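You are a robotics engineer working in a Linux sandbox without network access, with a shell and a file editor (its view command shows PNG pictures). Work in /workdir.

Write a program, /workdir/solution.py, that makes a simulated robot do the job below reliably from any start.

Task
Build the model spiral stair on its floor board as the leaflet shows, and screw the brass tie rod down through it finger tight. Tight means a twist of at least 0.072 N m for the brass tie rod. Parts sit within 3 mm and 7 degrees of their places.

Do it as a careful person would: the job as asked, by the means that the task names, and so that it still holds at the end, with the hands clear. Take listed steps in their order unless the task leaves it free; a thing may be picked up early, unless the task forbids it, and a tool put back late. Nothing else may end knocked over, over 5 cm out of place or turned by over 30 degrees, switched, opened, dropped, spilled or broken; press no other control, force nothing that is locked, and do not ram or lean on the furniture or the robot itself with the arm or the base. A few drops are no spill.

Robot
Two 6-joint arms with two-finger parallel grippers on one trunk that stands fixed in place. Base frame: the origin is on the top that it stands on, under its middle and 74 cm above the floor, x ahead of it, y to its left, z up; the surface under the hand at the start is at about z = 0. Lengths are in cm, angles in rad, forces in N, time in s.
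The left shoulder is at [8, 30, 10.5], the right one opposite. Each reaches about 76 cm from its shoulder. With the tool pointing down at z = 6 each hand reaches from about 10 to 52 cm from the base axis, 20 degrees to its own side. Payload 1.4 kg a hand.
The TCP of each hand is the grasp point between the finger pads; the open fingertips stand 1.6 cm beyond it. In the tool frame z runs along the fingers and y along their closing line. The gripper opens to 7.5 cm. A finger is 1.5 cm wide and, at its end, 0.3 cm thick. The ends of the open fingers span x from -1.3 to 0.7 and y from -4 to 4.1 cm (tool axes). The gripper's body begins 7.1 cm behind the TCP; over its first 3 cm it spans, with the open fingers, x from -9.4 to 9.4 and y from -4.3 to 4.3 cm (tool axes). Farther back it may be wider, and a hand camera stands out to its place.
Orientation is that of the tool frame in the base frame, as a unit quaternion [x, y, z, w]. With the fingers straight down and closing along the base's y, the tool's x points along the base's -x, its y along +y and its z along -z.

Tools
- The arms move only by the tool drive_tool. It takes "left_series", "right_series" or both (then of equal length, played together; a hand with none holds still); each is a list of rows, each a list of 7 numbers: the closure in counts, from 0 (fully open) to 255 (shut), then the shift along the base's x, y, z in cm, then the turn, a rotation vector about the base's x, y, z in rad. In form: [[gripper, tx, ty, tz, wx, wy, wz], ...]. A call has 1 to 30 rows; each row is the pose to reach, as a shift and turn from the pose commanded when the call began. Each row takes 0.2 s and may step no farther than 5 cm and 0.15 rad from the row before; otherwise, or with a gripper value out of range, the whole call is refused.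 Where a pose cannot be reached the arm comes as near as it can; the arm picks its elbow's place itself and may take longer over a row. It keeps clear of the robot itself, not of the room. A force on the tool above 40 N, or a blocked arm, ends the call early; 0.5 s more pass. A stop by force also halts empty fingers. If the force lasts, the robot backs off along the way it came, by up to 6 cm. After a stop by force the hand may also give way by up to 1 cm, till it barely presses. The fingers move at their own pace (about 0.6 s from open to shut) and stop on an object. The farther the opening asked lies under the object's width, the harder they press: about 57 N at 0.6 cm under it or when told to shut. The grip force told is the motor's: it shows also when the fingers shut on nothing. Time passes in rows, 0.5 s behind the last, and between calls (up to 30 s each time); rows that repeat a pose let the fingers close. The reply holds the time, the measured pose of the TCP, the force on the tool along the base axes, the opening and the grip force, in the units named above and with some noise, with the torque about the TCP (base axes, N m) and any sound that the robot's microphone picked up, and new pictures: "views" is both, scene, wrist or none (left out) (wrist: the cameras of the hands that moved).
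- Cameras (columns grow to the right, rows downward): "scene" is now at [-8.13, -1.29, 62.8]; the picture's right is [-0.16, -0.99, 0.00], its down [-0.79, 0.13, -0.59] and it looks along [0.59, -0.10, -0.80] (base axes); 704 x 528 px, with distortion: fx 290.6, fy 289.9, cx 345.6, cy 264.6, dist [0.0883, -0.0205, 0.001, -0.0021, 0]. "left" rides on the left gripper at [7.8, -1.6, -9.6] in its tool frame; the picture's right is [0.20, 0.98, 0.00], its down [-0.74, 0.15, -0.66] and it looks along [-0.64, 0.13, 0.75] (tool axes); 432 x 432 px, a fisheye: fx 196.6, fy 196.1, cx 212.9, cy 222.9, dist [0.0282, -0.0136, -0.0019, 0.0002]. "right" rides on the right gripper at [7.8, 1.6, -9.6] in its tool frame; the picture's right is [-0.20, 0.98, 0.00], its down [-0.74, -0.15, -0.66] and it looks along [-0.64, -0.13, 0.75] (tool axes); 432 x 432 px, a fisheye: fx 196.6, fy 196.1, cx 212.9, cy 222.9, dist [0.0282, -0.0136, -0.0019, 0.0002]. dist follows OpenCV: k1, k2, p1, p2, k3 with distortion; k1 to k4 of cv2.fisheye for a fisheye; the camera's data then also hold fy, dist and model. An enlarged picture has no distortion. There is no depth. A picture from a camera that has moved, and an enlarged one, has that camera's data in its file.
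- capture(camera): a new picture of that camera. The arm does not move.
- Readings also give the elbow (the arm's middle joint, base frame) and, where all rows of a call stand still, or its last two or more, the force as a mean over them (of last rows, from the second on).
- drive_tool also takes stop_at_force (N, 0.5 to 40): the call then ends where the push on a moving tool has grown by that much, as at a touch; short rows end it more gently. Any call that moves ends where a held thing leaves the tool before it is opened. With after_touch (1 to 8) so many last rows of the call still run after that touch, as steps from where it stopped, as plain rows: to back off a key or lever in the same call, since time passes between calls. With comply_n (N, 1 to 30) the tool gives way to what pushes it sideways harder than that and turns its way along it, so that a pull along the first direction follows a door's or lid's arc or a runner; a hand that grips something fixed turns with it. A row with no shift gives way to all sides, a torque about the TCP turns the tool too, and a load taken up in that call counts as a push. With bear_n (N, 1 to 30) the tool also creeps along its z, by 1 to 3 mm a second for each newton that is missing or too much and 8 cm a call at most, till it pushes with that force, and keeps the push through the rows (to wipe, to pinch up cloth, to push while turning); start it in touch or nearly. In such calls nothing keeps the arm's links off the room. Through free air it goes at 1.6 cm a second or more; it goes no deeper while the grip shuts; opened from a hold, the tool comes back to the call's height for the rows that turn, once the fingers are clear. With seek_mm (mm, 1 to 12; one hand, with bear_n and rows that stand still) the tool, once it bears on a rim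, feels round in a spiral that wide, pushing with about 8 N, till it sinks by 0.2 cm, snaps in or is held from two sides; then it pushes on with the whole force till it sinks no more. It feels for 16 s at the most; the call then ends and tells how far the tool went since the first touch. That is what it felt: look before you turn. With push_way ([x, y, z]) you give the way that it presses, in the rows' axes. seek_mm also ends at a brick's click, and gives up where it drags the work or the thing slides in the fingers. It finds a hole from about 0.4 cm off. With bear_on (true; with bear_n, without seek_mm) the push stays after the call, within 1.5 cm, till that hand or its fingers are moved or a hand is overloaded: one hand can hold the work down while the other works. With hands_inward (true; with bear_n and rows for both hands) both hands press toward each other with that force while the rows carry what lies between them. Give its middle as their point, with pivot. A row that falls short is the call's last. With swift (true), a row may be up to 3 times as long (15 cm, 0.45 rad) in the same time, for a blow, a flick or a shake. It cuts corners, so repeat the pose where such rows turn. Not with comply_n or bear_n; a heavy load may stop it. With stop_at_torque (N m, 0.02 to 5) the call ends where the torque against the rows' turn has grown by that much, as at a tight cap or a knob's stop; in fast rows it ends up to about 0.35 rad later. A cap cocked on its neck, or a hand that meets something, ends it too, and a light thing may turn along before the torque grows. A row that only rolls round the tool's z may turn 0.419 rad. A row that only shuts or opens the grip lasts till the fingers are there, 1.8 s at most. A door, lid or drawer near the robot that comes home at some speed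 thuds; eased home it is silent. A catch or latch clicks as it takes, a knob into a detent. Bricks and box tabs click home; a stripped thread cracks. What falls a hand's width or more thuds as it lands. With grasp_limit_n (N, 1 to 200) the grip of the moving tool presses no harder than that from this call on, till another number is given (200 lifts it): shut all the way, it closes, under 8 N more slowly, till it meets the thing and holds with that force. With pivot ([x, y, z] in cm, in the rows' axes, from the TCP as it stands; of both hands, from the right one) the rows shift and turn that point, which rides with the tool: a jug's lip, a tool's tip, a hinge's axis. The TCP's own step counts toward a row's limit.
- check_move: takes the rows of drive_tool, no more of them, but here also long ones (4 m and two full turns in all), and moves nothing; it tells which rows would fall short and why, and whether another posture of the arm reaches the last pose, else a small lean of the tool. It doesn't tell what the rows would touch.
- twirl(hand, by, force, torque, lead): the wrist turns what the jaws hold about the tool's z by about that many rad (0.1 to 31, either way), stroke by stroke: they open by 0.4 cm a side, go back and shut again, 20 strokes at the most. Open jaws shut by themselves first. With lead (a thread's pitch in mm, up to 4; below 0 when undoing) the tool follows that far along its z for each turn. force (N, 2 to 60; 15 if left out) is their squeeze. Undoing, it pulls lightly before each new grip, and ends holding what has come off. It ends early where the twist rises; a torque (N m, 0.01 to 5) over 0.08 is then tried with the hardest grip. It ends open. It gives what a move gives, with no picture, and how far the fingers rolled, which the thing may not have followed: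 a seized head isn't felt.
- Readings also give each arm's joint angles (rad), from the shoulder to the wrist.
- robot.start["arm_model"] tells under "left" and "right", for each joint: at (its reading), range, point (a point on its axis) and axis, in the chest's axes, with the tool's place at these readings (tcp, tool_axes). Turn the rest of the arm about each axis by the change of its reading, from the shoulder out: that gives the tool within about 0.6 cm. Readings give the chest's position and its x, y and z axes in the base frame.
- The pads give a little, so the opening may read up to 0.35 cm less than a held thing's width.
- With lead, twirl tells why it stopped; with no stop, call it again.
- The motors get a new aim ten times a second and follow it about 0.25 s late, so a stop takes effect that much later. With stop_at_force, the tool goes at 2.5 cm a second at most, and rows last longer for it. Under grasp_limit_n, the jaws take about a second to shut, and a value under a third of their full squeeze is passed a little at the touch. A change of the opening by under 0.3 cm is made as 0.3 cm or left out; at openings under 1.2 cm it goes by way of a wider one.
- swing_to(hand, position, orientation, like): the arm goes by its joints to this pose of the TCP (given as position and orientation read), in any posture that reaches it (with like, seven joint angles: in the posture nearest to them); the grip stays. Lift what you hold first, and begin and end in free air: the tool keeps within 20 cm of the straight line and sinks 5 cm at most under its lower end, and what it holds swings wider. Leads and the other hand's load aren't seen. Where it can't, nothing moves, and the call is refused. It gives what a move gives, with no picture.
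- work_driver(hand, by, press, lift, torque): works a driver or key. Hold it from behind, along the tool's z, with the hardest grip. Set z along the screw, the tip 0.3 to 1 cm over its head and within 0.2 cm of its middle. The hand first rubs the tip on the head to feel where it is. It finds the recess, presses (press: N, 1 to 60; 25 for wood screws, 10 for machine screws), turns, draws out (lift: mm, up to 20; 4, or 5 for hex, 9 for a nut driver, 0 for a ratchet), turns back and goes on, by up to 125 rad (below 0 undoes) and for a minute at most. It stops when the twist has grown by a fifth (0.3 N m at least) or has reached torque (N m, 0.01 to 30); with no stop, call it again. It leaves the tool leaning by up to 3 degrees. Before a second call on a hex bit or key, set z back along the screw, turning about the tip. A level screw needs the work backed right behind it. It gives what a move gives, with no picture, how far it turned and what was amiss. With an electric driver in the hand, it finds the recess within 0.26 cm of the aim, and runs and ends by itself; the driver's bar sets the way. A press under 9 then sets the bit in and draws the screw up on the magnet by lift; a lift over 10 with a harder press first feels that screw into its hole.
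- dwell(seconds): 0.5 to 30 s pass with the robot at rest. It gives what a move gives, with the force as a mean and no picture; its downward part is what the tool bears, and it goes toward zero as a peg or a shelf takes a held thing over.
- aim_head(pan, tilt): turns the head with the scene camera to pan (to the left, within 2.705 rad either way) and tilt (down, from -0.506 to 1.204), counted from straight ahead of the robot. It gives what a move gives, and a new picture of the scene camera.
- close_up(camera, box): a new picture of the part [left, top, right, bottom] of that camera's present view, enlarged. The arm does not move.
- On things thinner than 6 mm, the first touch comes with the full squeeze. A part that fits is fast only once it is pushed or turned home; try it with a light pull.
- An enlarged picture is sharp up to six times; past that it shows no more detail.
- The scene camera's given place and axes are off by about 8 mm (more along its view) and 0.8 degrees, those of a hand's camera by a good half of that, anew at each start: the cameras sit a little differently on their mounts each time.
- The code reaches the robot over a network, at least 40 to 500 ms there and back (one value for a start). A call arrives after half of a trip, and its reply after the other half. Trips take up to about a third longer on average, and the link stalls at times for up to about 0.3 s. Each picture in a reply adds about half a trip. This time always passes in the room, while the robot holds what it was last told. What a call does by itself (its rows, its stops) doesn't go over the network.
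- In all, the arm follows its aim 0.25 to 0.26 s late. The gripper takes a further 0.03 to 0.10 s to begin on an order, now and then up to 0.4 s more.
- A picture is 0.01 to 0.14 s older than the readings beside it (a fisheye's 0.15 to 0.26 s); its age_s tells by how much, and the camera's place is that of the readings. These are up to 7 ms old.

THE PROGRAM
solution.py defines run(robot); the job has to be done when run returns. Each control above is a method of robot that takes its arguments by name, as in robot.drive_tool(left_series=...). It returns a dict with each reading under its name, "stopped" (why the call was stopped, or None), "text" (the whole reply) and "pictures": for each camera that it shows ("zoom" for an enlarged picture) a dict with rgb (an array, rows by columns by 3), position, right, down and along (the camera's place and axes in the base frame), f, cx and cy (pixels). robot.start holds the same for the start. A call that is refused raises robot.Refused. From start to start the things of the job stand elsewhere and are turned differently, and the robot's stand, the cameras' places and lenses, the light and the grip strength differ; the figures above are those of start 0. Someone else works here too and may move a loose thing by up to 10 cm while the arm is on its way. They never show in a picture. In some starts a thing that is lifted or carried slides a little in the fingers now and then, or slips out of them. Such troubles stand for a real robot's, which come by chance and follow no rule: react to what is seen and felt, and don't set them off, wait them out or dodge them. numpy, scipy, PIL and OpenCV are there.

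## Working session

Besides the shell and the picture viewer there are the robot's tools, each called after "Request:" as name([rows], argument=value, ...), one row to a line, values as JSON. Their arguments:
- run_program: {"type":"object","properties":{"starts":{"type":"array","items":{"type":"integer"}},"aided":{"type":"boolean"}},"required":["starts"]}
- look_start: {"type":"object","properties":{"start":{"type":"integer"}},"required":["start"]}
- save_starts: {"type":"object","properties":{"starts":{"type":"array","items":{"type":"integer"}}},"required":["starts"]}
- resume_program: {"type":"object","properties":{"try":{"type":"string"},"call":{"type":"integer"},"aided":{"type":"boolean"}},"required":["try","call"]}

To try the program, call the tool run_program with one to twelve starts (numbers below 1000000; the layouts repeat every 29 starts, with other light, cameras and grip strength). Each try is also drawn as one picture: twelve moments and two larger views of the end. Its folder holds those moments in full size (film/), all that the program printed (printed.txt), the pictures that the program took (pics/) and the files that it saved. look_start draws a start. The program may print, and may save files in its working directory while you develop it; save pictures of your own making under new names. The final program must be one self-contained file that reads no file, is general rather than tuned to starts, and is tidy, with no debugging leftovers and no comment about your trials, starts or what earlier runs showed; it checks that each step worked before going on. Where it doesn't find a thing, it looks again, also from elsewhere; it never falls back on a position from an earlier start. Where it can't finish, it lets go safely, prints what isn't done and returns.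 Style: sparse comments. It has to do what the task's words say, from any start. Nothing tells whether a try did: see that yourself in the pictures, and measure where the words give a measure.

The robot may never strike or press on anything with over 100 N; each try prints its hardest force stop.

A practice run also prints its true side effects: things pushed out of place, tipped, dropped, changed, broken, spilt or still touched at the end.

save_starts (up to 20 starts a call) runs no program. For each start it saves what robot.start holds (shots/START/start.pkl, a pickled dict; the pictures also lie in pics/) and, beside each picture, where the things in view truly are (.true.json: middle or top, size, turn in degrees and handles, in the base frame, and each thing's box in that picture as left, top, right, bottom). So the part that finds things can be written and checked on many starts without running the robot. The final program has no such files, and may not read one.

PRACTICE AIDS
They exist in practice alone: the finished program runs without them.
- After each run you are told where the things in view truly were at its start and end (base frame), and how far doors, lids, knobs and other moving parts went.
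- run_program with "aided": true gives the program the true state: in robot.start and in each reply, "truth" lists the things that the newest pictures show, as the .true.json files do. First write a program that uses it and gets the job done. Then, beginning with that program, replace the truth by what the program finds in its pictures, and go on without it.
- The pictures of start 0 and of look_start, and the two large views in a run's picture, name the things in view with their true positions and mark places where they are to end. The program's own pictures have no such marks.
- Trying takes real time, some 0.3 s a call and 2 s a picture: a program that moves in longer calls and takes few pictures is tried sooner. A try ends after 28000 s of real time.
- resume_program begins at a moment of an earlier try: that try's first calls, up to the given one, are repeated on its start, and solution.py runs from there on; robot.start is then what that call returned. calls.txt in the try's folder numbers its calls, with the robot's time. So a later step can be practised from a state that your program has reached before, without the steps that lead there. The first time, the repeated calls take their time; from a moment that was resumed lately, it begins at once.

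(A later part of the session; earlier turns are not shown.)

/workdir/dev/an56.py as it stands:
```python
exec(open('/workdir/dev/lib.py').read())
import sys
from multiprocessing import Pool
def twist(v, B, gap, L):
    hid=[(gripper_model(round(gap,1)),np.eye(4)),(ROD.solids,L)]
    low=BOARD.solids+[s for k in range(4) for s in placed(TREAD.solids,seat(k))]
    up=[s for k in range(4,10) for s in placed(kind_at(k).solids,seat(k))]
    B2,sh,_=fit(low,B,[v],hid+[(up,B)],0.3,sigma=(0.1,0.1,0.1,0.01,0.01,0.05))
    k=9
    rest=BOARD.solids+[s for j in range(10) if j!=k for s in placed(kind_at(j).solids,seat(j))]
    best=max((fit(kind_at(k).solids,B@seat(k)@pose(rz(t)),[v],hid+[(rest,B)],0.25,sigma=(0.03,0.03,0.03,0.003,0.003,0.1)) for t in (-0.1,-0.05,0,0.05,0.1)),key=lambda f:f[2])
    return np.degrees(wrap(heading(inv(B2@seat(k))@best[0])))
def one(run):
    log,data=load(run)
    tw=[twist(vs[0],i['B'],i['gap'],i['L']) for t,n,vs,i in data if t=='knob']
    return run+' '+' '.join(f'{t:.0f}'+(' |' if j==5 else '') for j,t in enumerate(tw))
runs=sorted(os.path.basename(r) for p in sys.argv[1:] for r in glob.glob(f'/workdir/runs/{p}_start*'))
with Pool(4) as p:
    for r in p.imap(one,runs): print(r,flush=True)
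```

Request:
run_program(starts=[110,111,112,113,114,115,128,152,146,154,129,130])

```text
start 110: the program ran to its end; ended at 1184 s after 760 calls; force stops 0; side effects: none; picture: runs/051_start110/film.png
truly, at the start (base frame, cm): stair floor board middle [32.8, -7.5, 3.2], turned -90.0 degrees; stair tread middle [8.5, 13.6, 3.3], turned 160.0 degrees; stair tread middle [17.3, -19.7, 3.3], turned 18.0 degrees; stair tread middle [26.3, 8.7, 3.3], turned -40.0 degrees; stair tread middle [24.3, -29.8, 3.3], turned -2.0 degrees; stair tread middle [44.1, 9.5, 3.3], turned 160.0 degrees; stair tread middle [29.7, -23.4, 3.3], turned 22.0 degrees; stair tread middle [47.4, -4.2, 3.3], turned -104.0 degrees; stair tread middle [47.2, -13.9, 3.3], turned 90.0 degrees; stair tread middle [13.8, -7.0, 3.3], turned -116.0 degrees; stair landing middle [47.2, -39.0, 3.4], turned -123.0 degrees; brass tie rod middle [25.4, 19.1, 9.6], turned 90.0 degrees; fire log pack middle [35.0, 35.0, 0.9], turned -82.0 degrees; brick panel pack middle [24.5, 35.0, 0.8], turned -10.0 degrees; brown card box right lid wing middle [32.5, 45.9, 0.2], turned to 0.0 degrees (shut 90.0, open 0.0); brown card box right back ear middle [23.8, 44.8, 0.2], turned to 0.0 degrees (shut 90.0, open 0.0)
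truly, at the end (base frame, cm): stair floor board middle [32.7, -7.4, 3.2], turned -91.0 degrees; stair tread middle [30.5, -6.1, 6.5], turned 149.0 degrees; stair tread middle [32.7, -10.0, 12.5], turned -92.0 degrees; stair tread middle [30.5, -8.6, 9.5], turned -151.0 degrees; stair tread middle [34.9, -8.8, 15.5], turned -32.0 degrees; stair tread middle [30.1, -7.4, 8.0], turned 179.0 degrees; stair tread middle [35.3, -7.5, 17.0], turned -3.0 degrees; stair tread middle [34.0, -9.7, 14.0], turned -62.0 degrees; stair tread middle [35.1, -6.2, 18.5], turned 27.0 degrees; stair tread middle [31.4, -9.6, 11.0], turned -121.0 degrees; stair landing middle [32.6, -4.2, 20.0], turned 57.0 degrees; brass tie rod middle [32.7, -7.4, 11.3], turned 66.0 degrees; brown card box back wall middle [23.8, 55.0, 0.2], turned to -0.0 degrees (shut 90.0, open 0.0); brown card box right back ear middle [23.8, 44.8, 0.2], turned to 0.0 degrees (shut 90.0, open 0.0); brown card box middle [14.8, 55.0, 0.2], turned -90.0 degrees; brown card box lid middle [32.3, 55.0, 0.2], turned to -0.0 degrees (shut 90.0, open 0.0)
truly, parts that move: brown card box right lid wing turns from 90 (shut) to 0 (open) degrees: 0 at the start, 0 to 0 on the way, 0 at the end; brown card box right back ear turns from 90 (shut) to 0 (open) degrees: 0 at the start, 0 to 0 on the way, 0 at the end; brown card box back wall turns from 90 (shut) to 0 (open) degrees: -0 at the start, -0 to -0 on the way, -0 at the end; brown card box lid turns from 90 (shut) to 0 (open) degrees: -0 at the start, -0 to -0 on the way, -0 at the end
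None
real 2827 cpu 142 stack 10 tight True twist -2.5 0 ['stopped in row 5 (left hand): the held thing left ']

start 111: the program ran to its end; ended at 1328 s after 755 calls; force stops 0; side effects: none; picture: runs/051_start111/film.png
truly, at the start (base frame, cm): stair floor board middle [15.8, -4.7, 3.2], turned -179.0 degrees; stair tread middle [26.0, 26.5, 3.3], turned 155.0 degrees; stair tread middle [36.0, -25.2, 3.3], turned -75.0 degrees; stair tread middle [35.4, 23.0, 3.3], turned 88.0 degrees; stair tread middle [35.0, -15.7, 3.3], turned -97.0 degrees; stair tread middle [36.8, 11.5, 3.3], turned -99.0 degrees; stair tread middle [46.1, -11.0, 3.3], turned -113.0 degrees; stair tread middle [43.7, 9.8, 3.3], turned -112.0 degrees; stair tread middle [28.1, -26.9, 3.3], turned 20.0 degrees; stair tread middle [23.8, 9.3, 3.3], turned 25.0 degrees; stair landing middle [36.3, -3.2, 3.4], turned 75.0 degrees; brass tie rod middle [25.4, 19.1, 9.6], turned 90.0 degrees; fire log pack middle [35.0, 35.0, 0.9], turned -82.0 degrees; brick panel pack middle [24.5, 35.0, 0.8], turned -10.0 degrees; brown card box right lid wing middle [32.5, 45.9, 0.2], turned to 0.0 degrees (shut 90.0, open 0.0); brown card box right back ear middle [23.8, 44.8, 0.2], turned to 0.0 degrees (shut 90.0, open 0.0)
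truly, at the end (base frame, cm): stair floor board middle [20.0, -7.8, 3.2], turned -177.0 degrees; stair tread middle [18.6, -5.6, 9.5], turned 123.0 degrees; stair tread middle [20.0, -10.4, 17.0], turned -88.0 degrees; stair tread middle [17.7, -6.6, 11.0], turned 153.0 degrees; stair tread middle [17.8, -9.2, 14.0], turned -147.0 degrees; stair tread middle [21.3, -10.0, 18.5], turned -59.0 degrees; stair tread middle [17.4, -8.0, 12.5], turned -177.0 degrees; stair tread middle [18.8, -10.1, 15.5], turned -118.0 degrees; stair tread middle [19.8, -5.2, 8.0], turned 93.0 degrees; stair tread middle [21.1, -5.5, 6.5], turned 63.0 degrees; stair landing middle [23.1, -7.5, 20.0], turned -30.0 degrees; brass tie rod middle [20.0, -7.8, 11.3], turned 42.0 degrees; brown card box back wall middle [23.8, 55.0, 0.2], turned to -0.0 degrees (shut 90.0, open 0.0); brown card box right back ear middle [23.8, 44.8, 0.2], turned to 0.0 degrees (shut 90.0, open 0.0); brown card box middle [14.8, 55.0, 0.2], turned -90.0 degrees; brown card box lid middle [32.3, 55.0, 0.2], turned to -0.0 degrees (shut 90.0, open 0.0)
truly, parts that move: brown card box right lid wing turns from 90 (shut) to 0 (open) degrees: 0 at the start, 0 to 0 on the way, 0 at the end; brown card box right back ear turns from 90 (shut) to 0 (open) degrees: 0 at the start, 0 to 0 on the way, 0 at the end; brown card box back wall turns from 90 (shut) to 0 (open) degrees: -0 at the start, -0 to -0 on the way, -0 at the end; brown card box lid turns from 90 (shut) to 0 (open) degrees: -0 at the start, -0 to -0 on the way, -0 at the end
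None
real 2878 cpu 142 stack 10 tight True twist -2.6 0 ['the board has been moved']

start 112: the program ran to its end; ended at 1283 s after 740 calls; force stops 0; side effects: none; picture: runs/051_start112/film.png
truly, at the start (base frame, cm): stair floor board middle [18.3, -6.3, 3.2], turned 163.0 degrees; stair tread middle [16.4, 23.9, 3.3], turned -148.0 degrees; stair tread middle [37.4, -10.1, 3.3], turned 141.0 degrees; stair tread middle [30.5, 11.2, 3.3], turned 13.0 degrees; stair tread middle [38.3, -34.2, 3.3], turned -27.0 degrees; stair tread middle [47.3, 0.9, 3.3], turned -85.0 degrees; stair tread middle [22.5, -31.7, 3.3], turned -73.0 degrees; stair tread middle [37.6, 2.1, 3.3], turned -129.0 degrees; stair tread middle [49.4, -14.1, 3.3], turned -76.0 degrees; stair tread middle [33.4, 23.7, 3.3], turned 153.0 degrees; stair landing middle [50.3, -28.7, 3.4], turned -92.0 degrees; brass tie rod middle [25.4, 19.1, 9.6], turned 90.0 degrees; fire log pack middle [35.0, 35.0, 0.9], turned -82.0 degrees; brick panel pack middle [24.5, 35.0, 0.8], turned -10.0 degrees; brown card box right lid wing middle [32.5, 45.9, 0.2], turned to 0.0 degrees (shut 90.0, open 0.0); brown card box right back ear middle [23.8, 44.8, 0.2], turned to 0.0 degrees (shut 90.0, open 0.0)
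truly, at the end (base frame, cm): stair floor board middle [18.4, -6.2, 3.2], turned 163.0 degrees; stair tread middle [15.9, -6.8, 14.0], turned -168.0 degrees; stair tread middle [16.5, -8.0, 15.5], turned -138.0 degrees; stair tread middle [19.0, -8.8, 18.5], turned -79.0 degrees; stair tread middle [19.2, -3.7, 8.0], turned 73.0 degrees; stair tread middle [16.0, -5.5, 12.5], turned 163.0 degrees; stair tread middle [20.3, -4.4, 6.5], turned 43.0 degrees; stair tread middle [17.8, -3.7, 9.5], turned 103.0 degrees; stair tread middle [17.6, -8.7, 17.0], turned -108.0 degrees; stair tread middle [16.7, -4.3, 11.0], turned 133.0 degrees; stair landing middle [21.6, -6.9, 20.0], turned -48.0 degrees; brass tie rod middle [18.4, -6.2, 11.3], turned 34.0 degrees; brown card box back wall middle [23.8, 55.0, 0.2], turned to -0.0 degrees (shut 90.0, open 0.0); brown card box middle [14.8, 55.0, 0.2], turned -90.0 degrees; brown card box right back ear middle [23.8, 44.8, 0.2], turned to 0.0 degrees (shut 90.0, open 0.0); brown card box lid middle [32.3, 55.0, 0.2], turned to -0.0 degrees (shut 90.0, open 0.0)
truly, parts that move: brown card box right lid wing turns from 90 (shut) to 0 (open) degrees: 0 at the start, 0 to 0 on the way, 0 at the end; brown card box right back ear turns from 90 (shut) to 0 (open) degrees: 0 at the start, 0 to 0 on the way, 0 at the end; brown card box back wall turns from 90 (shut) to 0 (open) degrees: -0 at the start, -0 to -0 on the way, -0 at the end; brown card box lid turns from 90 (shut) to 0 (open) degrees: -0 at the start, -0 to -0 on the way, -0 at the end; brown card box right side turns from 90 (shut) to 0 (open) degrees: -0 at the start, -0 to -0 on the way, -0 at the end
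None
real 2974 cpu 123 stack 10 tight True twist -1.5 0 []

start 113: the program ran to its end; ended at 1277 s after 721 calls; force stops 0; side effects: none; picture: runs/051_start113/film.png
truly, at the start (base frame, cm): stair floor board middle [32.5, 22.2, 3.2], turned -88.0 degrees; stair tread middle [47.8, 48.1, 3.3], turned 130.0 degrees; stair tread middle [11.8, 13.4, 3.3], turned 157.0 degrees; stair tread middle [24.4, 35.1, 3.3], turned 173.0 degrees; stair tread middle [15.6, 37.1, 3.3], turned 99.0 degrees; stair tread middle [47.4, 19.6, 3.3], turned -141.0 degrees; stair tread middle [36.5, 40.9, 3.3], turned -55.0 degrees; stair tread middle [13.4, 48.1, 3.3], turned -34.0 degrees; stair tread middle [23.5, 5.6, 3.3], turned -53.0 degrees; stair tread middle [15.3, 56.8, 3.3], turned -156.0 degrees; stair landing middle [40.9, 4.9, 3.4], turned 3.0 degrees; brass tie rod middle [25.4, 49.1, 9.6], turned 90.0 degrees; red doll t-shirt middle [35.8, -27.8, 2.0], its own corners (two of the hem, then the upper outer ends) [[31.4, -25.7, 0.1], [34.6, -26.1, 0.2], [29.6, -24.8, 0.3], [38.9, -33.2, 0.1]], the middle of its top edge [36.6, -20.9, 0.2], 28% lying open; brick panel pack middle [24.5, 65.0, 0.8], turned -10.0 degrees; brown card box right side middle [14.8, 74.8, 0.2], turned to -0.0 degrees (shut 90.0, open 0.0); brown card box right back ear middle [23.8, 74.8, 0.2], turned to 0.0 degrees (shut 90.0, open 0.0)
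truly, at the end (base frame, cm): stair floor board middle [32.5, 22.2, 3.2], turned -88.0 degrees; stair tread middle [34.8, 23.5, 18.5], turned 30.0 degrees; stair tread middle [30.3, 20.9, 9.5], turned -148.0 degrees; stair tread middle [31.3, 20.0, 11.0], turned -119.0 degrees; stair tread middle [35.2, 22.3, 17.0], turned 0.0 degrees; stair tread middle [29.9, 22.2, 8.0], turned -178.0 degrees; stair tread middle [32.6, 19.7, 12.5], turned -89.0 degrees; stair tread middle [34.8, 21.0, 15.5], turned -29.0 degrees; stair tread middle [33.9, 20.0, 14.0], turned -59.0 degrees; stair tread middle [30.2, 23.5, 6.5], turned 152.0 degrees; stair landing middle [32.2, 25.4, 20.0], turned 60.0 degrees; brass tie rod middle [32.5, 22.2, 11.3], turned 64.0 degrees; brick panel pack middle [24.5, 65.0, 0.8], turned -10.0 degrees; folded red doll t-shirt middle [34.5, -63.0, 3.0], turned -89.0 degrees; folded red doll t-shirt middle [35.3, -62.7, 1.0], turned -91.0 degrees; fire log pack middle [35.0, 65.0, 0.9], turned -82.0 degrees
truly, parts that move: brown card box right side turns from 90 (shut) to 0 (open) degrees: -0 at the start, -0 to -0 on the way, -0 at the end; brown card box right back ear turns from 90 (shut) to 0 (open) degrees: 0 at the start, 0 to 0 on the way, 0 at the end; brown card box right front ear turns from 90 (shut) to 0 (open) degrees: -0 at the start, -0 to -0 on the way, -0 at the end
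None
real 2914 cpu 162 stack 10 tight True twist -1.6 0 []

start 114: the program ran to its end; ended at 1124 s after 655 calls; force stops 0; side effects: none; picture: runs/051_start114/film.png
truly, at the start (base frame, cm): stair floor board middle [32.5, -8.5, 3.2], turned -81.0 degrees; stair tread middle [12.6, 2.9, 3.3], turned 179.0 degrees; stair tread middle [16.1, -8.1, 3.3], turned 116.0 degrees; stair tread middle [33.2, 28.0, 3.3], turned -9.0 degrees; stair tread middle [30.0, -25.9, 3.3], turned -169.0 degrees; stair tread middle [38.7, 17.8, 3.3], turned -27.0 degrees; stair tread middle [14.6, -17.6, 3.3], turned 108.0 degrees; stair tread middle [41.7, 8.8, 3.3], turned 96.0 degrees; stair tread middle [38.4, -29.0, 3.3], turned 75.0 degrees; stair tread middle [20.2, 9.8, 3.3], turned 157.0 degrees; stair landing middle [50.1, -25.4, 3.4], turned -95.0 degrees; brass tie rod middle [25.4, 19.1, 9.6], turned 90.0 degrees; fire log pack middle [35.0, 35.0, 0.9], turned -82.0 degrees; brick panel pack middle [24.5, 35.0, 0.8], turned -10.0 degrees; brown card box right lid wing middle [32.5, 45.9, 0.2], turned to 0.0 degrees (shut 90.0, open 0.0); brown card box right back ear middle [23.8, 44.8, 0.2], turned to 0.0 degrees (shut 90.0, open 0.0)
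truly, at the end (base frame, cm): stair floor board middle [32.4, -8.5, 3.2], turned -81.0 degrees; stair tread middle [29.8, -8.9, 8.0], turned -171.0 degrees; stair tread middle [35.0, -8.1, 17.0], turned 8.0 degrees; stair tread middle [34.0, -10.5, 14.0], turned -52.0 degrees; stair tread middle [32.8, -11.0, 12.5], turned -82.0 degrees; stair tread middle [34.8, -9.4, 15.5], turned -22.0 degrees; stair tread middle [30.4, -10.1, 9.5], turned -141.0 degrees; stair tread middle [34.5, -6.9, 18.5], turned 37.0 degrees; stair tread middle [31.4, -10.9, 11.0], turned -112.0 degrees; stair tread middle [30.0, -7.5, 6.5], turned 159.0 degrees; stair landing middle [31.7, -5.3, 20.0], turned 67.0 degrees; brass tie rod middle [32.4, -8.5, 11.3], turned 89.0 degrees; brown card box back wall middle [23.8, 55.0, 0.2], turned to -0.0 degrees (shut 90.0, open 0.0); brown card box right back ear middle [23.8, 44.8, 0.2], turned to 0.0 degrees (shut 90.0, open 0.0); brown card box middle [14.8, 55.0, 0.2], turned -90.0 degrees; brown card box lid middle [32.3, 55.0, 0.2], turned to -0.0 degrees (shut 90.0, open 0.0)
truly, parts that move: brown card box right lid wing turns from 90 (shut) to 0 (open) degrees: 0 at the start, 0 to 0 on the way, 0 at the end; brown card box right back ear turns from 90 (shut) to 0 (open) degrees: 0 at the start, 0 to 0 on the way, 0 at the end; brown card box back wall turns from 90 (shut) to 0 (open) degrees: -0 at the start, -0 to -0 on the way, -0 at the end; brown card box lid turns from 90 (shut) to 0 (open) degrees: -0 at the start, -0 to -0 on the way, -0 at the end
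None
real 2645 cpu 124 stack 10 tight True twist -2.1 0 []

start 115: the program ran to its end; ended at 1032 s after 704 calls; force stops 0; side effects: none; picture: runs/051_start115/film.png
truly, at the start (base frame, cm): stair floor board middle [33.1, -7.2, 3.2], turned -86.0 degrees; stair tread middle [15.3, 0.1, 3.3], turned 159.0 degrees; stair tread middle [21.6, -27.2, 3.3], turned -149.0 degrees; stair tread middle [6.8, 12.1, 3.3], turned 106.0 degrees; stair tread middle [16.6, -12.7, 3.3], turned 123.0 degrees; stair tread middle [30.6, 8.8, 3.3], turned -7.0 degrees; stair tread middle [33.1, -22.7, 3.3], turned -93.0 degrees; stair tread middle [48.2, 2.0, 3.3], turned -61.0 degrees; stair tread middle [31.7, -34.0, 3.3], turned 9.0 degrees; stair tread middle [43.2, 13.2, 3.3], turned -8.0 degrees; stair landing middle [45.4, -25.6, 3.4], turned -20.0 degrees; brass tie rod middle [25.4, 19.1, 9.6], turned 90.0 degrees; fire log pack middle [35.0, 35.0, 0.9], turned -82.0 degrees; brick panel pack middle [24.5, 35.0, 0.8], turned -10.0 degrees; brown card box right lid wing middle [32.5, 45.9, 0.2], turned to 0.0 degrees (shut 90.0, open 0.0); brown card box right back ear middle [23.8, 44.8, 0.2], turned to 0.0 degrees (shut 90.0, open 0.0)
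truly, at the end (base frame, cm): stair floor board middle [33.1, -7.2, 3.2], turned -85.0 degrees; stair tread middle [30.5, -7.4, 8.0], turned -175.0 degrees; stair tread middle [30.7, -6.1, 6.5], turned 155.0 degrees; stair tread middle [35.2, -5.8, 18.5], turned 32.0 degrees; stair tread middle [30.9, -8.7, 9.5], turned -146.0 degrees; stair tread middle [33.2, -9.8, 12.5], turned -86.0 degrees; stair tread middle [32.0, -9.6, 11.0], turned -116.0 degrees; stair tread middle [35.4, -8.3, 15.5], turned -27.0 degrees; stair tread middle [35.6, -7.0, 17.0], turned 3.0 degrees; stair tread middle [34.5, -9.3, 14.0], turned -56.0 degrees; stair landing middle [32.6, -4.0, 20.0], turned 62.0 degrees; brass tie rod middle [33.1, -7.2, 11.3], turned 69.0 degrees; brown card box back wall middle [23.8, 55.0, 0.2], turned to -0.0 degrees (shut 90.0, open 0.0); brown card box middle [14.8, 55.0, 0.2], turned -90.0 degrees; brown card box right back ear middle [23.8, 44.8, 0.2], turned to 0.0 degrees (shut 90.0, open 0.0); brown card box lid middle [32.3, 55.0, 0.2], turned to -0.0 degrees (shut 90.0, open 0.0)
truly, parts that move: brown card box right lid wing turns from 90 (shut) to 0 (open) degrees: 0 at the start, 0 to 0 on the way, 0 at the end; brown card box right back ear turns from 90 (shut) to 0 (open) degrees: 0 at the start, 0 to 0 on the way, 0 at the end; brown card box back wall turns from 90 (shut) to 0 (open) degrees: -0 at the start, -0 to -0 on the way, -0 at the end; brown card box lid turns from 90 (shut) to 0 (open) degrees: -0 at the start, -0 to -0 on the way, -0 at the end
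None
real 2714 cpu 143 stack 10 tight True twist -2.7 0 ['stopped in row 5 (right hand): the held thing left']

start 128: the program ran to its end; ended at 1075 s after 682 calls; force stops 0; side effects: none; picture: runs/051_start128/film.png
truly, at the start (base frame, cm): stair floor board middle [38.9, 24.4, 3.2], turned -9.0 degrees; stair tread middle [38.8, 56.7, 3.3], turned 171.0 degrees; stair tread middle [13.9, 14.5, 3.3], turned 51.0 degrees; stair tread middle [28.6, 56.1, 3.3], turned 174.0 degrees; stair tread middle [20.9, 29.6, 3.3], turned 55.0 degrees; stair tread middle [35.7, 42.7, 3.3], turned 19.0 degrees; stair tread middle [31.2, 2.9, 3.3], turned 90.0 degrees; stair tread middle [45.3, 40.3, 3.3], turned 85.0 degrees; stair tread middle [16.5, -0.8, 3.3], turned -103.0 degrees; stair tread middle [10.8, 48.8, 3.3], turned -146.0 degrees; stair landing middle [42.8, 7.7, 3.4], turned -180.0 degrees; brass tie rod middle [25.4, 49.1, 9.6], turned 90.0 degrees; red doll t-shirt middle [35.8, -27.8, 2.0], its own corners (two of the hem, then the upper outer ends) [[31.4, -25.7, 0.1], [34.6, -26.1, 0.2], [29.6, -24.8, 0.3], [38.9, -33.2, 0.1]], the middle of its top edge [36.6, -20.9, 0.2], 28% lying open; leaflet middle [62.0, 20.1, 13.3], turned -89.0 degrees; folded red doll t-shirt middle [35.3, -62.7, 1.0], turned -91.0 degrees; folded red doll t-shirt middle [34.5, -63.0, 3.0], turned -89.0 degrees
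truly, at the end (base frame, cm): stair floor board middle [38.8, 24.3, 3.2], turned -9.0 degrees; stair tread middle [39.3, 26.9, 17.0], turned 78.0 degrees; stair tread middle [37.2, 22.3, 6.5], turned -129.0 degrees; stair tread middle [38.0, 26.8, 18.5], turned 108.0 degrees; stair tread middle [39.7, 21.9, 9.5], turned -70.0 degrees; stair tread middle [40.8, 22.7, 11.0], turned -40.0 degrees; stair tread middle [41.2, 25.2, 14.0], turned 19.0 degrees; stair tread middle [40.5, 26.3, 15.5], turned 49.0 degrees; stair tread middle [41.3, 23.8, 12.5], turned -11.0 degrees; stair tread middle [38.4, 21.8, 8.0], turned -99.0 degrees; stair landing middle [35.6, 24.7, 20.0], turned 137.0 degrees; brass tie rod middle [38.8, 24.3, 11.3], turned 22.0 degrees; folded red doll t-shirt middle [34.5, -63.0, 3.0], turned -89.0 degrees; brick panel pack middle [24.5, 65.0, 0.8], turned -10.0 degrees; folded red doll t-shirt middle [35.3, -62.7, 1.0], turned -91.0 degrees; fire log pack middle [35.0, 65.0, 0.9], turned -82.0 degrees
truly, parts that move: brown card box right back ear turns from 90 (shut) to 0 (open) degrees: 0 at the start, 0 to 0 on the way, 0 at the end; brown card box right side turns from 90 (shut) to 0 (open) degrees: -0 at the start, -0 to -0 on the way, -0 at the end; brown card box right front ear turns from 90 (shut) to 0 (open) degrees: -0 at the start, -0 to -0 on the way, -0 at the end; brown card box right lid wing turns from 90 (shut) to 0 (open) degrees: 0 at the start, 0 to 0 on the way, 0 at the end
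None
real 2745 cpu 129 stack 10 tight True twist -3.9 0 []

start 152: the program ran to its end; ended at 1166 s after 736 calls; force stops 0; side effects: none; picture: runs/051_start152/film.png
truly, at the start (base frame, cm): stair floor board middle [30.6, -11.7, 3.2], turned -90.0 degrees; stair tread middle [14.1, -21.6, 3.3], turned -159.0 degrees; stair tread middle [22.1, -38.2, 3.3], turned -60.0 degrees; stair tread middle [3.8, 12.7, 3.3], turned 103.0 degrees; stair tread middle [7.7, -12.3, 3.3], turned 173.0 degrees; stair tread middle [38.0, 20.9, 3.3], turned -25.0 degrees; stair tread middle [26.5, -27.7, 3.3], turned 99.0 degrees; stair tread middle [13.7, -2.5, 3.3], turned 86.0 degrees; stair tread middle [31.4, 9.1, 3.3], turned 78.0 degrees; stair tread middle [22.0, 5.2, 3.3], turned 110.0 degrees; stair landing middle [44.6, -27.9, 3.4], turned 171.0 degrees; brass tie rod middle [20.4, 19.1, 9.6], turned 90.0 degrees; fire log pack middle [30.0, 35.0, 0.9], turned -82.0 degrees; brown card box right lid wing middle [27.5, 45.9, 0.2], turned to 0.0 degrees (shut 90.0, open 0.0); brick panel pack middle [19.5, 35.0, 0.8], turned -10.0 degrees; leaflet middle [56.4, 48.5, 13.3], turned -90.0 degrees
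truly, at the end (base frame, cm): stair floor board middle [30.6, -11.7, 3.2], turned -90.0 degrees; stair tread middle [28.4, -13.0, 9.5], turned -150.0 degrees; stair tread middle [32.9, -10.5, 18.5], turned 28.0 degrees; stair tread middle [30.6, -14.3, 12.5], turned -90.0 degrees; stair tread middle [28.0, -11.7, 8.0], turned -180.0 degrees; stair tread middle [31.9, -14.0, 14.0], turned -61.0 degrees; stair tread middle [28.4, -10.4, 6.5], turned 150.0 degrees; stair tread middle [33.2, -11.8, 17.0], turned -2.0 degrees; stair tread middle [32.9, -13.0, 15.5], turned -31.0 degrees; stair tread middle [29.3, -14.0, 11.0], turned -120.0 degrees; stair landing middle [30.5, -8.5, 20.0], turned 57.0 degrees; brass tie rod middle [30.6, -11.7, 11.3], turned 42.0 degrees; red doll t-shirt middle [30.8, -57.8, 2.0], its own corners (two of the hem, then the upper outer ends) [[26.4, -55.7, 0.1], [29.6, -56.1, 0.2], [24.6, -54.8, 0.3], [33.9, -63.2, 0.1]], the middle of its top edge [31.6, -50.9, 0.2], 28% lying open; brown card box lid middle [27.3, 55.0, 0.2], turned to -0.0 degrees (shut 90.0, open 0.0); brown card box back wall middle [18.8, 55.0, 0.2], turned to -0.0 degrees (shut 90.0, open 0.0); brown card box right lid wing middle [27.5, 45.9, 0.2], turned to 0.0 degrees (shut 90.0, open 0.0)
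truly, parts that move: brown card box right lid wing turns from 90 (shut) to 0 (open) degrees: 0 at the start, 0 to 0 on the way, 0 at the end; brown card box lid turns from 90 (shut) to 0 (open) degrees: -0 at the start, -0 to -0 on the way, -0 at the end; brown card box back wall turns from 90 (shut) to 0 (open) degrees: -0 at the start, -0 to -0 on the way, -0 at the end; brown card box right back ear turns from 90 (shut) to 0 (open) degrees: 0 at the start, 0 to 0 on the way, 0 at the end
None
real 2865 cpu 161 stack 10 tight True twist -2.9 0 []

start 146: the program ran to its end; ended at 1175 s after 741 calls; force stops 0; side effects: none; picture: runs/051_start146/film.png
truly, at the start (base frame, cm): stair floor board middle [34.3, 4.5, 3.2], turned -96.0 degrees; stair tread middle [15.9, 17.3, 3.3], turned -27.0 degrees; stair tread middle [44.2, 33.5, 3.3], turned 93.0 degrees; stair tread middle [20.5, 27.8, 3.3], turned -159.0 degrees; stair tread middle [42.5, 22.4, 3.3], turned -67.0 degrees; stair tread middle [18.5, 3.6, 3.3], turned -156.0 degrees; stair tread middle [32.8, 25.0, 3.3], turned 71.0 degrees; stair tread middle [15.8, -9.5, 3.3], turned -126.0 degrees; stair tread middle [22.4, 46.3, 3.3], turned 158.0 degrees; stair landing middle [40.4, -12.4, 3.4], turned -91.0 degrees; brass tie rod middle [25.4, 39.1, 9.6], turned 90.0 degrees; red doll t-shirt middle [35.8, -37.8, 2.0], its own corners (two of the hem, then the upper outer ends) [[31.4, -35.7, 0.1], [34.6, -36.1, 0.2], [29.6, -34.8, 0.3], [38.9, -43.2, 0.1]], the middle of its top edge [36.6, -30.9, 0.2], 28% lying open; leaflet middle [62.4, 14.0, 13.3], turned -90.0 degrees; fire log pack middle [35.0, 55.0, 0.9], turned -82.0 degrees; brick panel pack middle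 [24.5, 55.0, 0.8], turned -10.0 degrees; brown card box right lid wing middle [32.5, 65.9, 0.2], turned to 0.0 degrees (shut 90.0, open 0.0)
truly, at the end (base frame, cm): stair floor board middle [34.3, 4.5, 3.2], turned -96.0 degrees; stair tread middle [32.8, 2.4, 11.0], turned -126.0 degrees; stair tread middle [35.3, 2.1, 14.0], turned -66.0 degrees; stair tread middle [36.9, 4.2, 17.0], turned -7.0 degrees; stair tread middle [31.9, 3.5, 9.5], turned -156.0 degrees; stair tread middle [36.4, 3.0, 15.5], turned -37.0 degrees; stair tread middle [31.7, 4.8, 8.0], turned 174.0 degrees; stair tread middle [36.7, 5.5, 18.5], turned 23.0 degrees; stair tread middle [34.0, 1.9, 12.5], turned -96.0 degrees; stair tread middle [32.2, 6.0, 6.5], turned 144.0 degrees; stair landing middle [34.4, 7.7, 20.0], turned 52.0 degrees; brass tie rod middle [34.3, 4.5, 11.3], turned 38.0 degrees; brick panel pack middle [24.5, 55.0, 0.8], turned -10.0 degrees; brown card box right back ear middle [23.8, 64.8, 0.2], turned to 0.0 degrees (shut 90.0, open 0.0); fire log pack middle [35.0, 55.0, 0.9], turned -82.0 degrees; brown card box right side middle [14.8, 64.8, 0.2], turned to -0.0 degrees (shut 90.0, open 0.0)
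truly, parts that move: brown card box right lid wing turns from 90 (shut) to 0 (open) degrees: 0 at the start, 0 to 0 on the way, 0 at the end; brown card box right back ear turns from 90 (shut) to 0 (open) degrees: 0 at the start, 0 to 0 on the way, 0 at the end; brown card box right side turns from 90 (shut) to 0 (open) degrees: -0 at the start, -0 to -0 on the way, -0 at the end
None
real 2730 cpu 154 stack 10 tight True twist -2.4 0 []

start 154: the program ran to its end; ended at 1776 s after 1186 calls; force stops 0; side effects: none; picture: runs/051_start154/film.png
truly, at the start (base frame, cm): stair floor board middle [31.1, -9.3, 3.2], turned -88.0 degrees; stair tread middle [26.2, 8.7, 3.3], turned 179.0 degrees; stair tread middle [20.1, -28.9, 3.3], turned 88.0 degrees; stair tread middle [15.8, -16.3, 3.3], turned -61.0 degrees; stair tread middle [46.0, -16.9, 3.3], turned -15.0 degrees; stair tread middle [15.2, 16.3, 3.3], turned 65.0 degrees; stair tread middle [31.6, -33.6, 3.3], turned -36.0 degrees; stair tread middle [45.0, 5.5, 3.3], turned 5.0 degrees; stair tread middle [33.3, -24.8, 3.3], turned -20.0 degrees; stair tread middle [41.9, 15.7, 3.3], turned -74.0 degrees; stair landing middle [48.6, -28.1, 3.4], turned -112.0 degrees; brass tie rod middle [25.4, 19.1, 9.6], turned 90.0 degrees; fire log pack middle [35.0, 35.0, 0.9], turned -82.0 degrees; brick panel pack middle [24.5, 35.0, 0.8], turned -10.0 degrees; brown card box right lid wing middle [32.5, 45.9, 0.2], turned to 0.0 degrees (shut 90.0, open 0.0); brown card box right back ear middle [23.8, 44.8, 0.2], turned to 0.0 degrees (shut 90.0, open 0.0)
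truly, at the end (base frame, cm): stair floor board middle [30.9, -9.4, 3.2], turned -87.0 degrees; stair tread middle [28.6, -8.2, 6.5], turned 151.0 degrees; stair tread middle [28.3, -9.5, 8.0], turned -180.0 degrees; stair tread middle [28.6, -10.7, 9.5], turned -151.0 degrees; stair tread middle [32.1, -11.7, 14.0], turned -62.0 degrees; stair tread middle [33.2, -8.3, 18.5], turned 26.0 degrees; stair tread middle [30.8, -12.0, 12.5], turned -91.0 degrees; stair tread middle [33.1, -10.8, 15.5], turned -33.0 degrees; stair tread middle [33.5, -9.6, 17.0], turned -3.0 degrees; stair tread middle [29.6, -11.7, 11.0], turned -121.0 degrees; stair landing middle [30.7, -6.3, 20.0], turned 57.0 degrees; brass tie rod middle [30.9, -9.4, 11.3], turned 56.0 degrees; brown card box back wall middle [23.8, 55.0, 0.2], turned to -0.0 degrees (shut 90.0, open 0.0); brown card box middle [14.8, 55.0, 0.2], turned -90.0 degrees; brown card box right back ear middle [23.8, 44.8, 0.2], turned to 0.0 degrees (shut 90.0, open 0.0); red doll t-shirt middle [35.9, -57.8, 1.9], its own corners (two of the hem, then the upper outer ends) [[31.4, -55.7, 0.1], [34.6, -56.0, 0.2], [29.6, -54.8, 0.3], [38.9, -63.2, 0.1]], the middle of its top edge [36.6, -50.9, 0.2], 28% lying open
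truly, parts that move: brown card box right lid wing turns from 90 (shut) to 0 (open) degrees: 0 at the start, 0 to 0 on the way, 0 at the end; brown card box right back ear turns from 90 (shut) to 0 (open) degrees: 0 at the start, 0 to 0 on the way, 0 at the end; brown card box back wall turns from 90 (shut) to 0 (open) degrees: -0 at the start, -0 to -0 on the way, -0 at the end; brown card box lid turns from 90 (shut) to 0 (open) degrees: -0 at the start, -0 to -0 on the way, -0 at the end
None
real 4155 cpu 307 stack 10 tight True twist -5.7 2 ['a tread is gone', 'stopped in row 5 (right hand): the held thing left']

start 129: the program ran to its end; ended at 1807 s after 958 calls; force stops 0; side effects: none; picture: runs/051_start129/film.png
truly, at the start (base frame, cm): stair floor board middle [27.5, -9.0, 3.2], turned 1.0 degrees; stair tread middle [10.2, -3.0, 3.3], turned -144.0 degrees; stair tread middle [16.6, 4.8, 3.3], turned -171.0 degrees; stair tread middle [47.2, -6.1, 3.3], turned -83.0 degrees; stair tread middle [27.4, -25.6, 3.3], turned 142.0 degrees; stair tread middle [36.6, 7.7, 3.3], turned -76.0 degrees; stair tread middle [27.6, -35.6, 3.3], turned 135.0 degrees; stair tread middle [38.2, 24.2, 3.3], turned 125.0 degrees; stair tread middle [37.6, -26.6, 3.3], turned -45.0 degrees; stair tread middle [12.3, 15.5, 3.3], turned 114.0 degrees; stair landing middle [44.2, -17.2, 3.4], turned -90.0 degrees; brass tie rod middle [25.4, 19.1, 9.6], turned 90.0 degrees; fire log pack middle [35.0, 35.0, 0.9], turned -82.0 degrees; brick panel pack middle [24.5, 35.0, 0.8], turned -10.0 degrees; brown card box right lid wing middle [32.5, 45.9, 0.2], turned to 0.0 degrees (shut 90.0, open 0.0); brown card box right back ear middle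 [23.8, 44.8, 0.2], turned to 0.0 degrees (shut 90.0, open 0.0)
truly, at the end (base frame, cm): stair floor board middle [27.5, -9.3, 3.2], turned 2.0 degrees; stair tread middle [26.2, -11.6, 6.5], turned -118.0 degrees; stair tread middle [27.6, -11.9, 8.0], turned -88.0 degrees; stair tread middle [28.8, -11.5, 9.5], turned -59.0 degrees; stair tread middle [26.1, -7.1, 18.5], turned 122.0 degrees; stair tread middle [29.8, -10.5, 11.0], turned -29.0 degrees; stair tread middle [27.4, -6.7, 17.0], turned 92.0 degrees; stair tread middle [30.1, -9.2, 12.5], turned 1.0 degrees; stair tread middle [29.7, -8.0, 14.0], turned 30.0 degrees; stair tread middle [28.8, -7.0, 15.5], turned 60.0 degrees; stair landing middle [24.3, -9.8, 20.0], turned 153.0 degrees; brass tie rod middle [27.5, -9.3, 11.3], turned -19.0 degrees; brown card box back wall middle [23.8, 55.0, 0.2], turned to -0.0 degrees (shut 90.0, open 0.0); brown card box middle [14.8, 55.0, 0.2], turned -90.0 degrees; brown card box right back ear middle [23.8, 44.8, 0.2], turned to 0.0 degrees (shut 90.0, open 0.0); brown card box lid middle [32.3, 55.0, 0.2], turned to -0.0 degrees (shut 90.0, open 0.0)
truly, parts that move: brown card box right lid wing turns from 90 (shut) to 0 (open) degrees: 0 at the start, 0 to 0 on the way, 0 at the end; brown card box right back ear turns from 90 (shut) to 0 (open) degrees: 0 at the start, 0 to 0 on the way, 0 at the end; brown card box back wall turns from 90 (shut) to 0 (open) degrees: -0 at the start, -0 to -0 on the way, -0 at the end; brown card box lid turns from 90 (shut) to 0 (open) degrees: -0 at the start, -0 to -0 on the way, -0 at the end
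None
real 4369 cpu 184 stack 10 tight True twist 0.8 0 ['the tie rod sticks in the column']

start 130: the program ran to its end; ended at 1139 s after 701 calls; force stops 0; side effects: none; picture: runs/051_start130/film.png
truly, at the start (base frame, cm): stair floor board middle [32.6, -6.0, 3.2], turned -93.0 degrees; stair tread middle [31.3, 26.6, 3.3], turned -148.0 degrees; stair tread middle [29.7, -30.2, 3.3], turned -87.0 degrees; stair tread middle [26.0, 11.8, 3.3], turned 1.0 degrees; stair tread middle [10.6, 0.3, 3.3], turned 138.0 degrees; stair tread middle [15.7, -20.0, 3.3], turned -170.0 degrees; stair tread middle [37.9, -21.7, 3.3], turned 90.0 degrees; stair tread middle [35.0, 16.4, 3.3], turned 110.0 degrees; stair tread middle [29.0, -22.2, 3.3], turned 177.0 degrees; stair tread middle [6.7, 15.6, 3.3], turned -156.0 degrees; stair landing middle [48.1, -25.5, 3.4], turned -92.0 degrees; brass tie rod middle [25.4, 19.1, 9.6], turned 90.0 degrees; fire log pack middle [35.0, 35.0, 0.9], turned -82.0 degrees; brick panel pack middle [24.5, 35.0, 0.8], turned -10.0 degrees; brown card box right lid wing middle [32.5, 45.9, 0.2], turned to 0.0 degrees (shut 90.0, open 0.0); brown card box right back ear middle [23.8, 44.8, 0.2], turned to 0.0 degrees (shut 90.0, open 0.0)
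truly, at the end (base frame, cm): stair floor board middle [32.5, -6.0, 3.2], turned -93.0 degrees; stair tread middle [30.4, -4.5, 6.5], turned 147.0 degrees; stair tread middle [35.1, -6.2, 17.0], turned -6.0 degrees; stair tread middle [33.6, -8.3, 14.0], turned -65.0 degrees; stair tread middle [30.2, -7.1, 9.5], turned -154.0 degrees; stair tread middle [31.1, -8.1, 11.0], turned -124.0 degrees; stair tread middle [34.9, -4.9, 18.5], turned 24.0 degrees; stair tread middle [30.0, -5.8, 8.0], turned 177.0 degrees; stair tread middle [32.3, -8.5, 12.5], turned -95.0 degrees; stair tread middle [34.7, -7.5, 15.5], turned -36.0 degrees; stair landing middle [32.6, -2.8, 20.0], turned 53.0 degrees; brass tie rod middle [32.5, -6.0, 11.3], turned 37.0 degrees; brown card box back wall middle [23.8, 55.0, 0.2], turned to -0.0 degrees (shut 90.0, open 0.0); brown card box right back ear middle [23.8, 44.8, 0.2], turned to 0.0 degrees (shut 90.0, open 0.0); brown card box lid middle [32.3, 55.0, 0.2], turned to -0.0 degrees (shut 90.0, open 0.0); brown card box middle [14.8, 55.0, 0.2], turned -90.0 degrees
truly, parts that move: brown card box right lid wing turns from 90 (shut) to 0 (open) degrees: 0 at the start, 0 to 0 on the way, 0 at the end; brown card box right back ear turns from 90 (shut) to 0 (open) degrees: 0 at the start, 0 to 0 on the way, 0 at the end; brown card box back wall turns from 90 (shut) to 0 (open) degrees: -0 at the start, -0 to -0 on the way, -0 at the end; brown card box lid turns from 90 (shut) to 0 (open) degrees: -0 at the start, -0 to -0 on the way, -0 at the end; brown card box right side turns from 90 (shut) to 0 (open) degrees: -0 at the start, -0 to -0 on the way, -0 at the end; brown card box right front ear turns from 90 (shut) to 0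 (open) degrees: -0 at the start, -0 to -0 on the way, -0 at the end
None
real 2670 cpu 148 stack 10 tight True twist -3.1 0 []
```

```bash
cd /workdir; ls; wc -l src/*.py; python3 dev/an56.py 051 2>&1 | tail -80
```

```text
__pycache__
build.sh
dev
pics
runs
shots
solution.py
src
start0
   111 src/a_geom.py
   262 src/b_vis.py
   119 src/c_models.py
   171 src/c_search.py
   353 src/d_arm.py
   216 src/e_plan.py
   436 src/f_1world.py
   152 src/f_2moves.py
   332 src/f_3stack.py
   302 src/f_4rod.py
   177 src/f_5screw.py
   102 src/f_6job.py
    71 src/x_exp10.py
    68 src/x_exp11.py
    34 src/x_exp12.py
    26 src/x_exp13.py
    25 src/x_exp14.py
    30 src/x_exp15.py
    20 src/x_exp16.py
    20 src/x_exp17.py
    13 src/x_exp18.py
    12 src/x_exp19.py
    11 src/x_exp20.py
    12 src/x_exp21.py
    35 src/x_exp22.py
    80 src/x_exp4.py
    21 src/x_exp5.py
    15 src/x_exp6.py
    40 src/x_exp7.py
    25 src/x_exp8.py
    27 src/x_exp9.py
     5 src/x_full.py
    91 src/z_dbg.py
  3414 total
051_start110 0 -0 1 2 1 1 | -1 0 0 0 -1 -1 0 -1 1 1 0 -1 1 1 -1 -3 -4
051_start111 -1 -1 -1 -1 -0 1 | 1 -0 -0 0 1 -0 -0 0 0 0 0 0 -2 -2 -2
051_start112 1 -1 0 -0 1 1 | 1 0 0 0 0 0 0 0 0 0 0 0 -2 -2
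051_start113 1 1 0 0 1 1 | 1 1 0 -0 0 1 1 0 0 0 0 -0 1 -0 0 -2 -2
051_start114 0 1 -0 0 0 1 | 0 -0 0 -0 0 -0 0 0 0 0 -1 -1 -1
051_start115 -0 -0 -0 -0 -1 -0 | -0 -0 -0 -0 -0 -0 -0 -0 -0 -0 -0 -0 -0 -0 -1 -2 -2
051_start128 0 -0 -0 0 0 0 | 1 -0 -0 -0 -0 0 0 -0 -0 -0 -1 -0 -0 -4 -4
051_start129 4 4 3 4 4 4 | 4 4 4 4 4 3 4 4 4 4 4 4 3 4 1 1
051_start130 0 1 0 1 -0 -0 | 1 0 1 -1 1 -0 0 1 1 -0 -1 -0 1 -1 -4 -3
051_start146 -0 0 -0 -0 -1 -0 | -0 -0 -0 -0 -0 -0 -0 -0 -0 -0 -0 -0 -0 -1 -1 -1
051_start152 -1 -1 -0 1 -0 -1 | -1 0 0 -1 -1 -0 -1 -0 -1 -1 -1 -1 -0 -0 -1 -1 -2 -3
051_start154 0 -1 0 -0 -1 0 | -1 0 -2 -1 -2 -1 -3 -2 -1 -0 -1 -3 -1 -2 -8 -8 -8 -8 -8 -8 -8 -8 -8 -8 -7 -8 -8 -8 -7 -7 -7 -6 -6 -5 -5 -6 -5 -5 -5 -6
```

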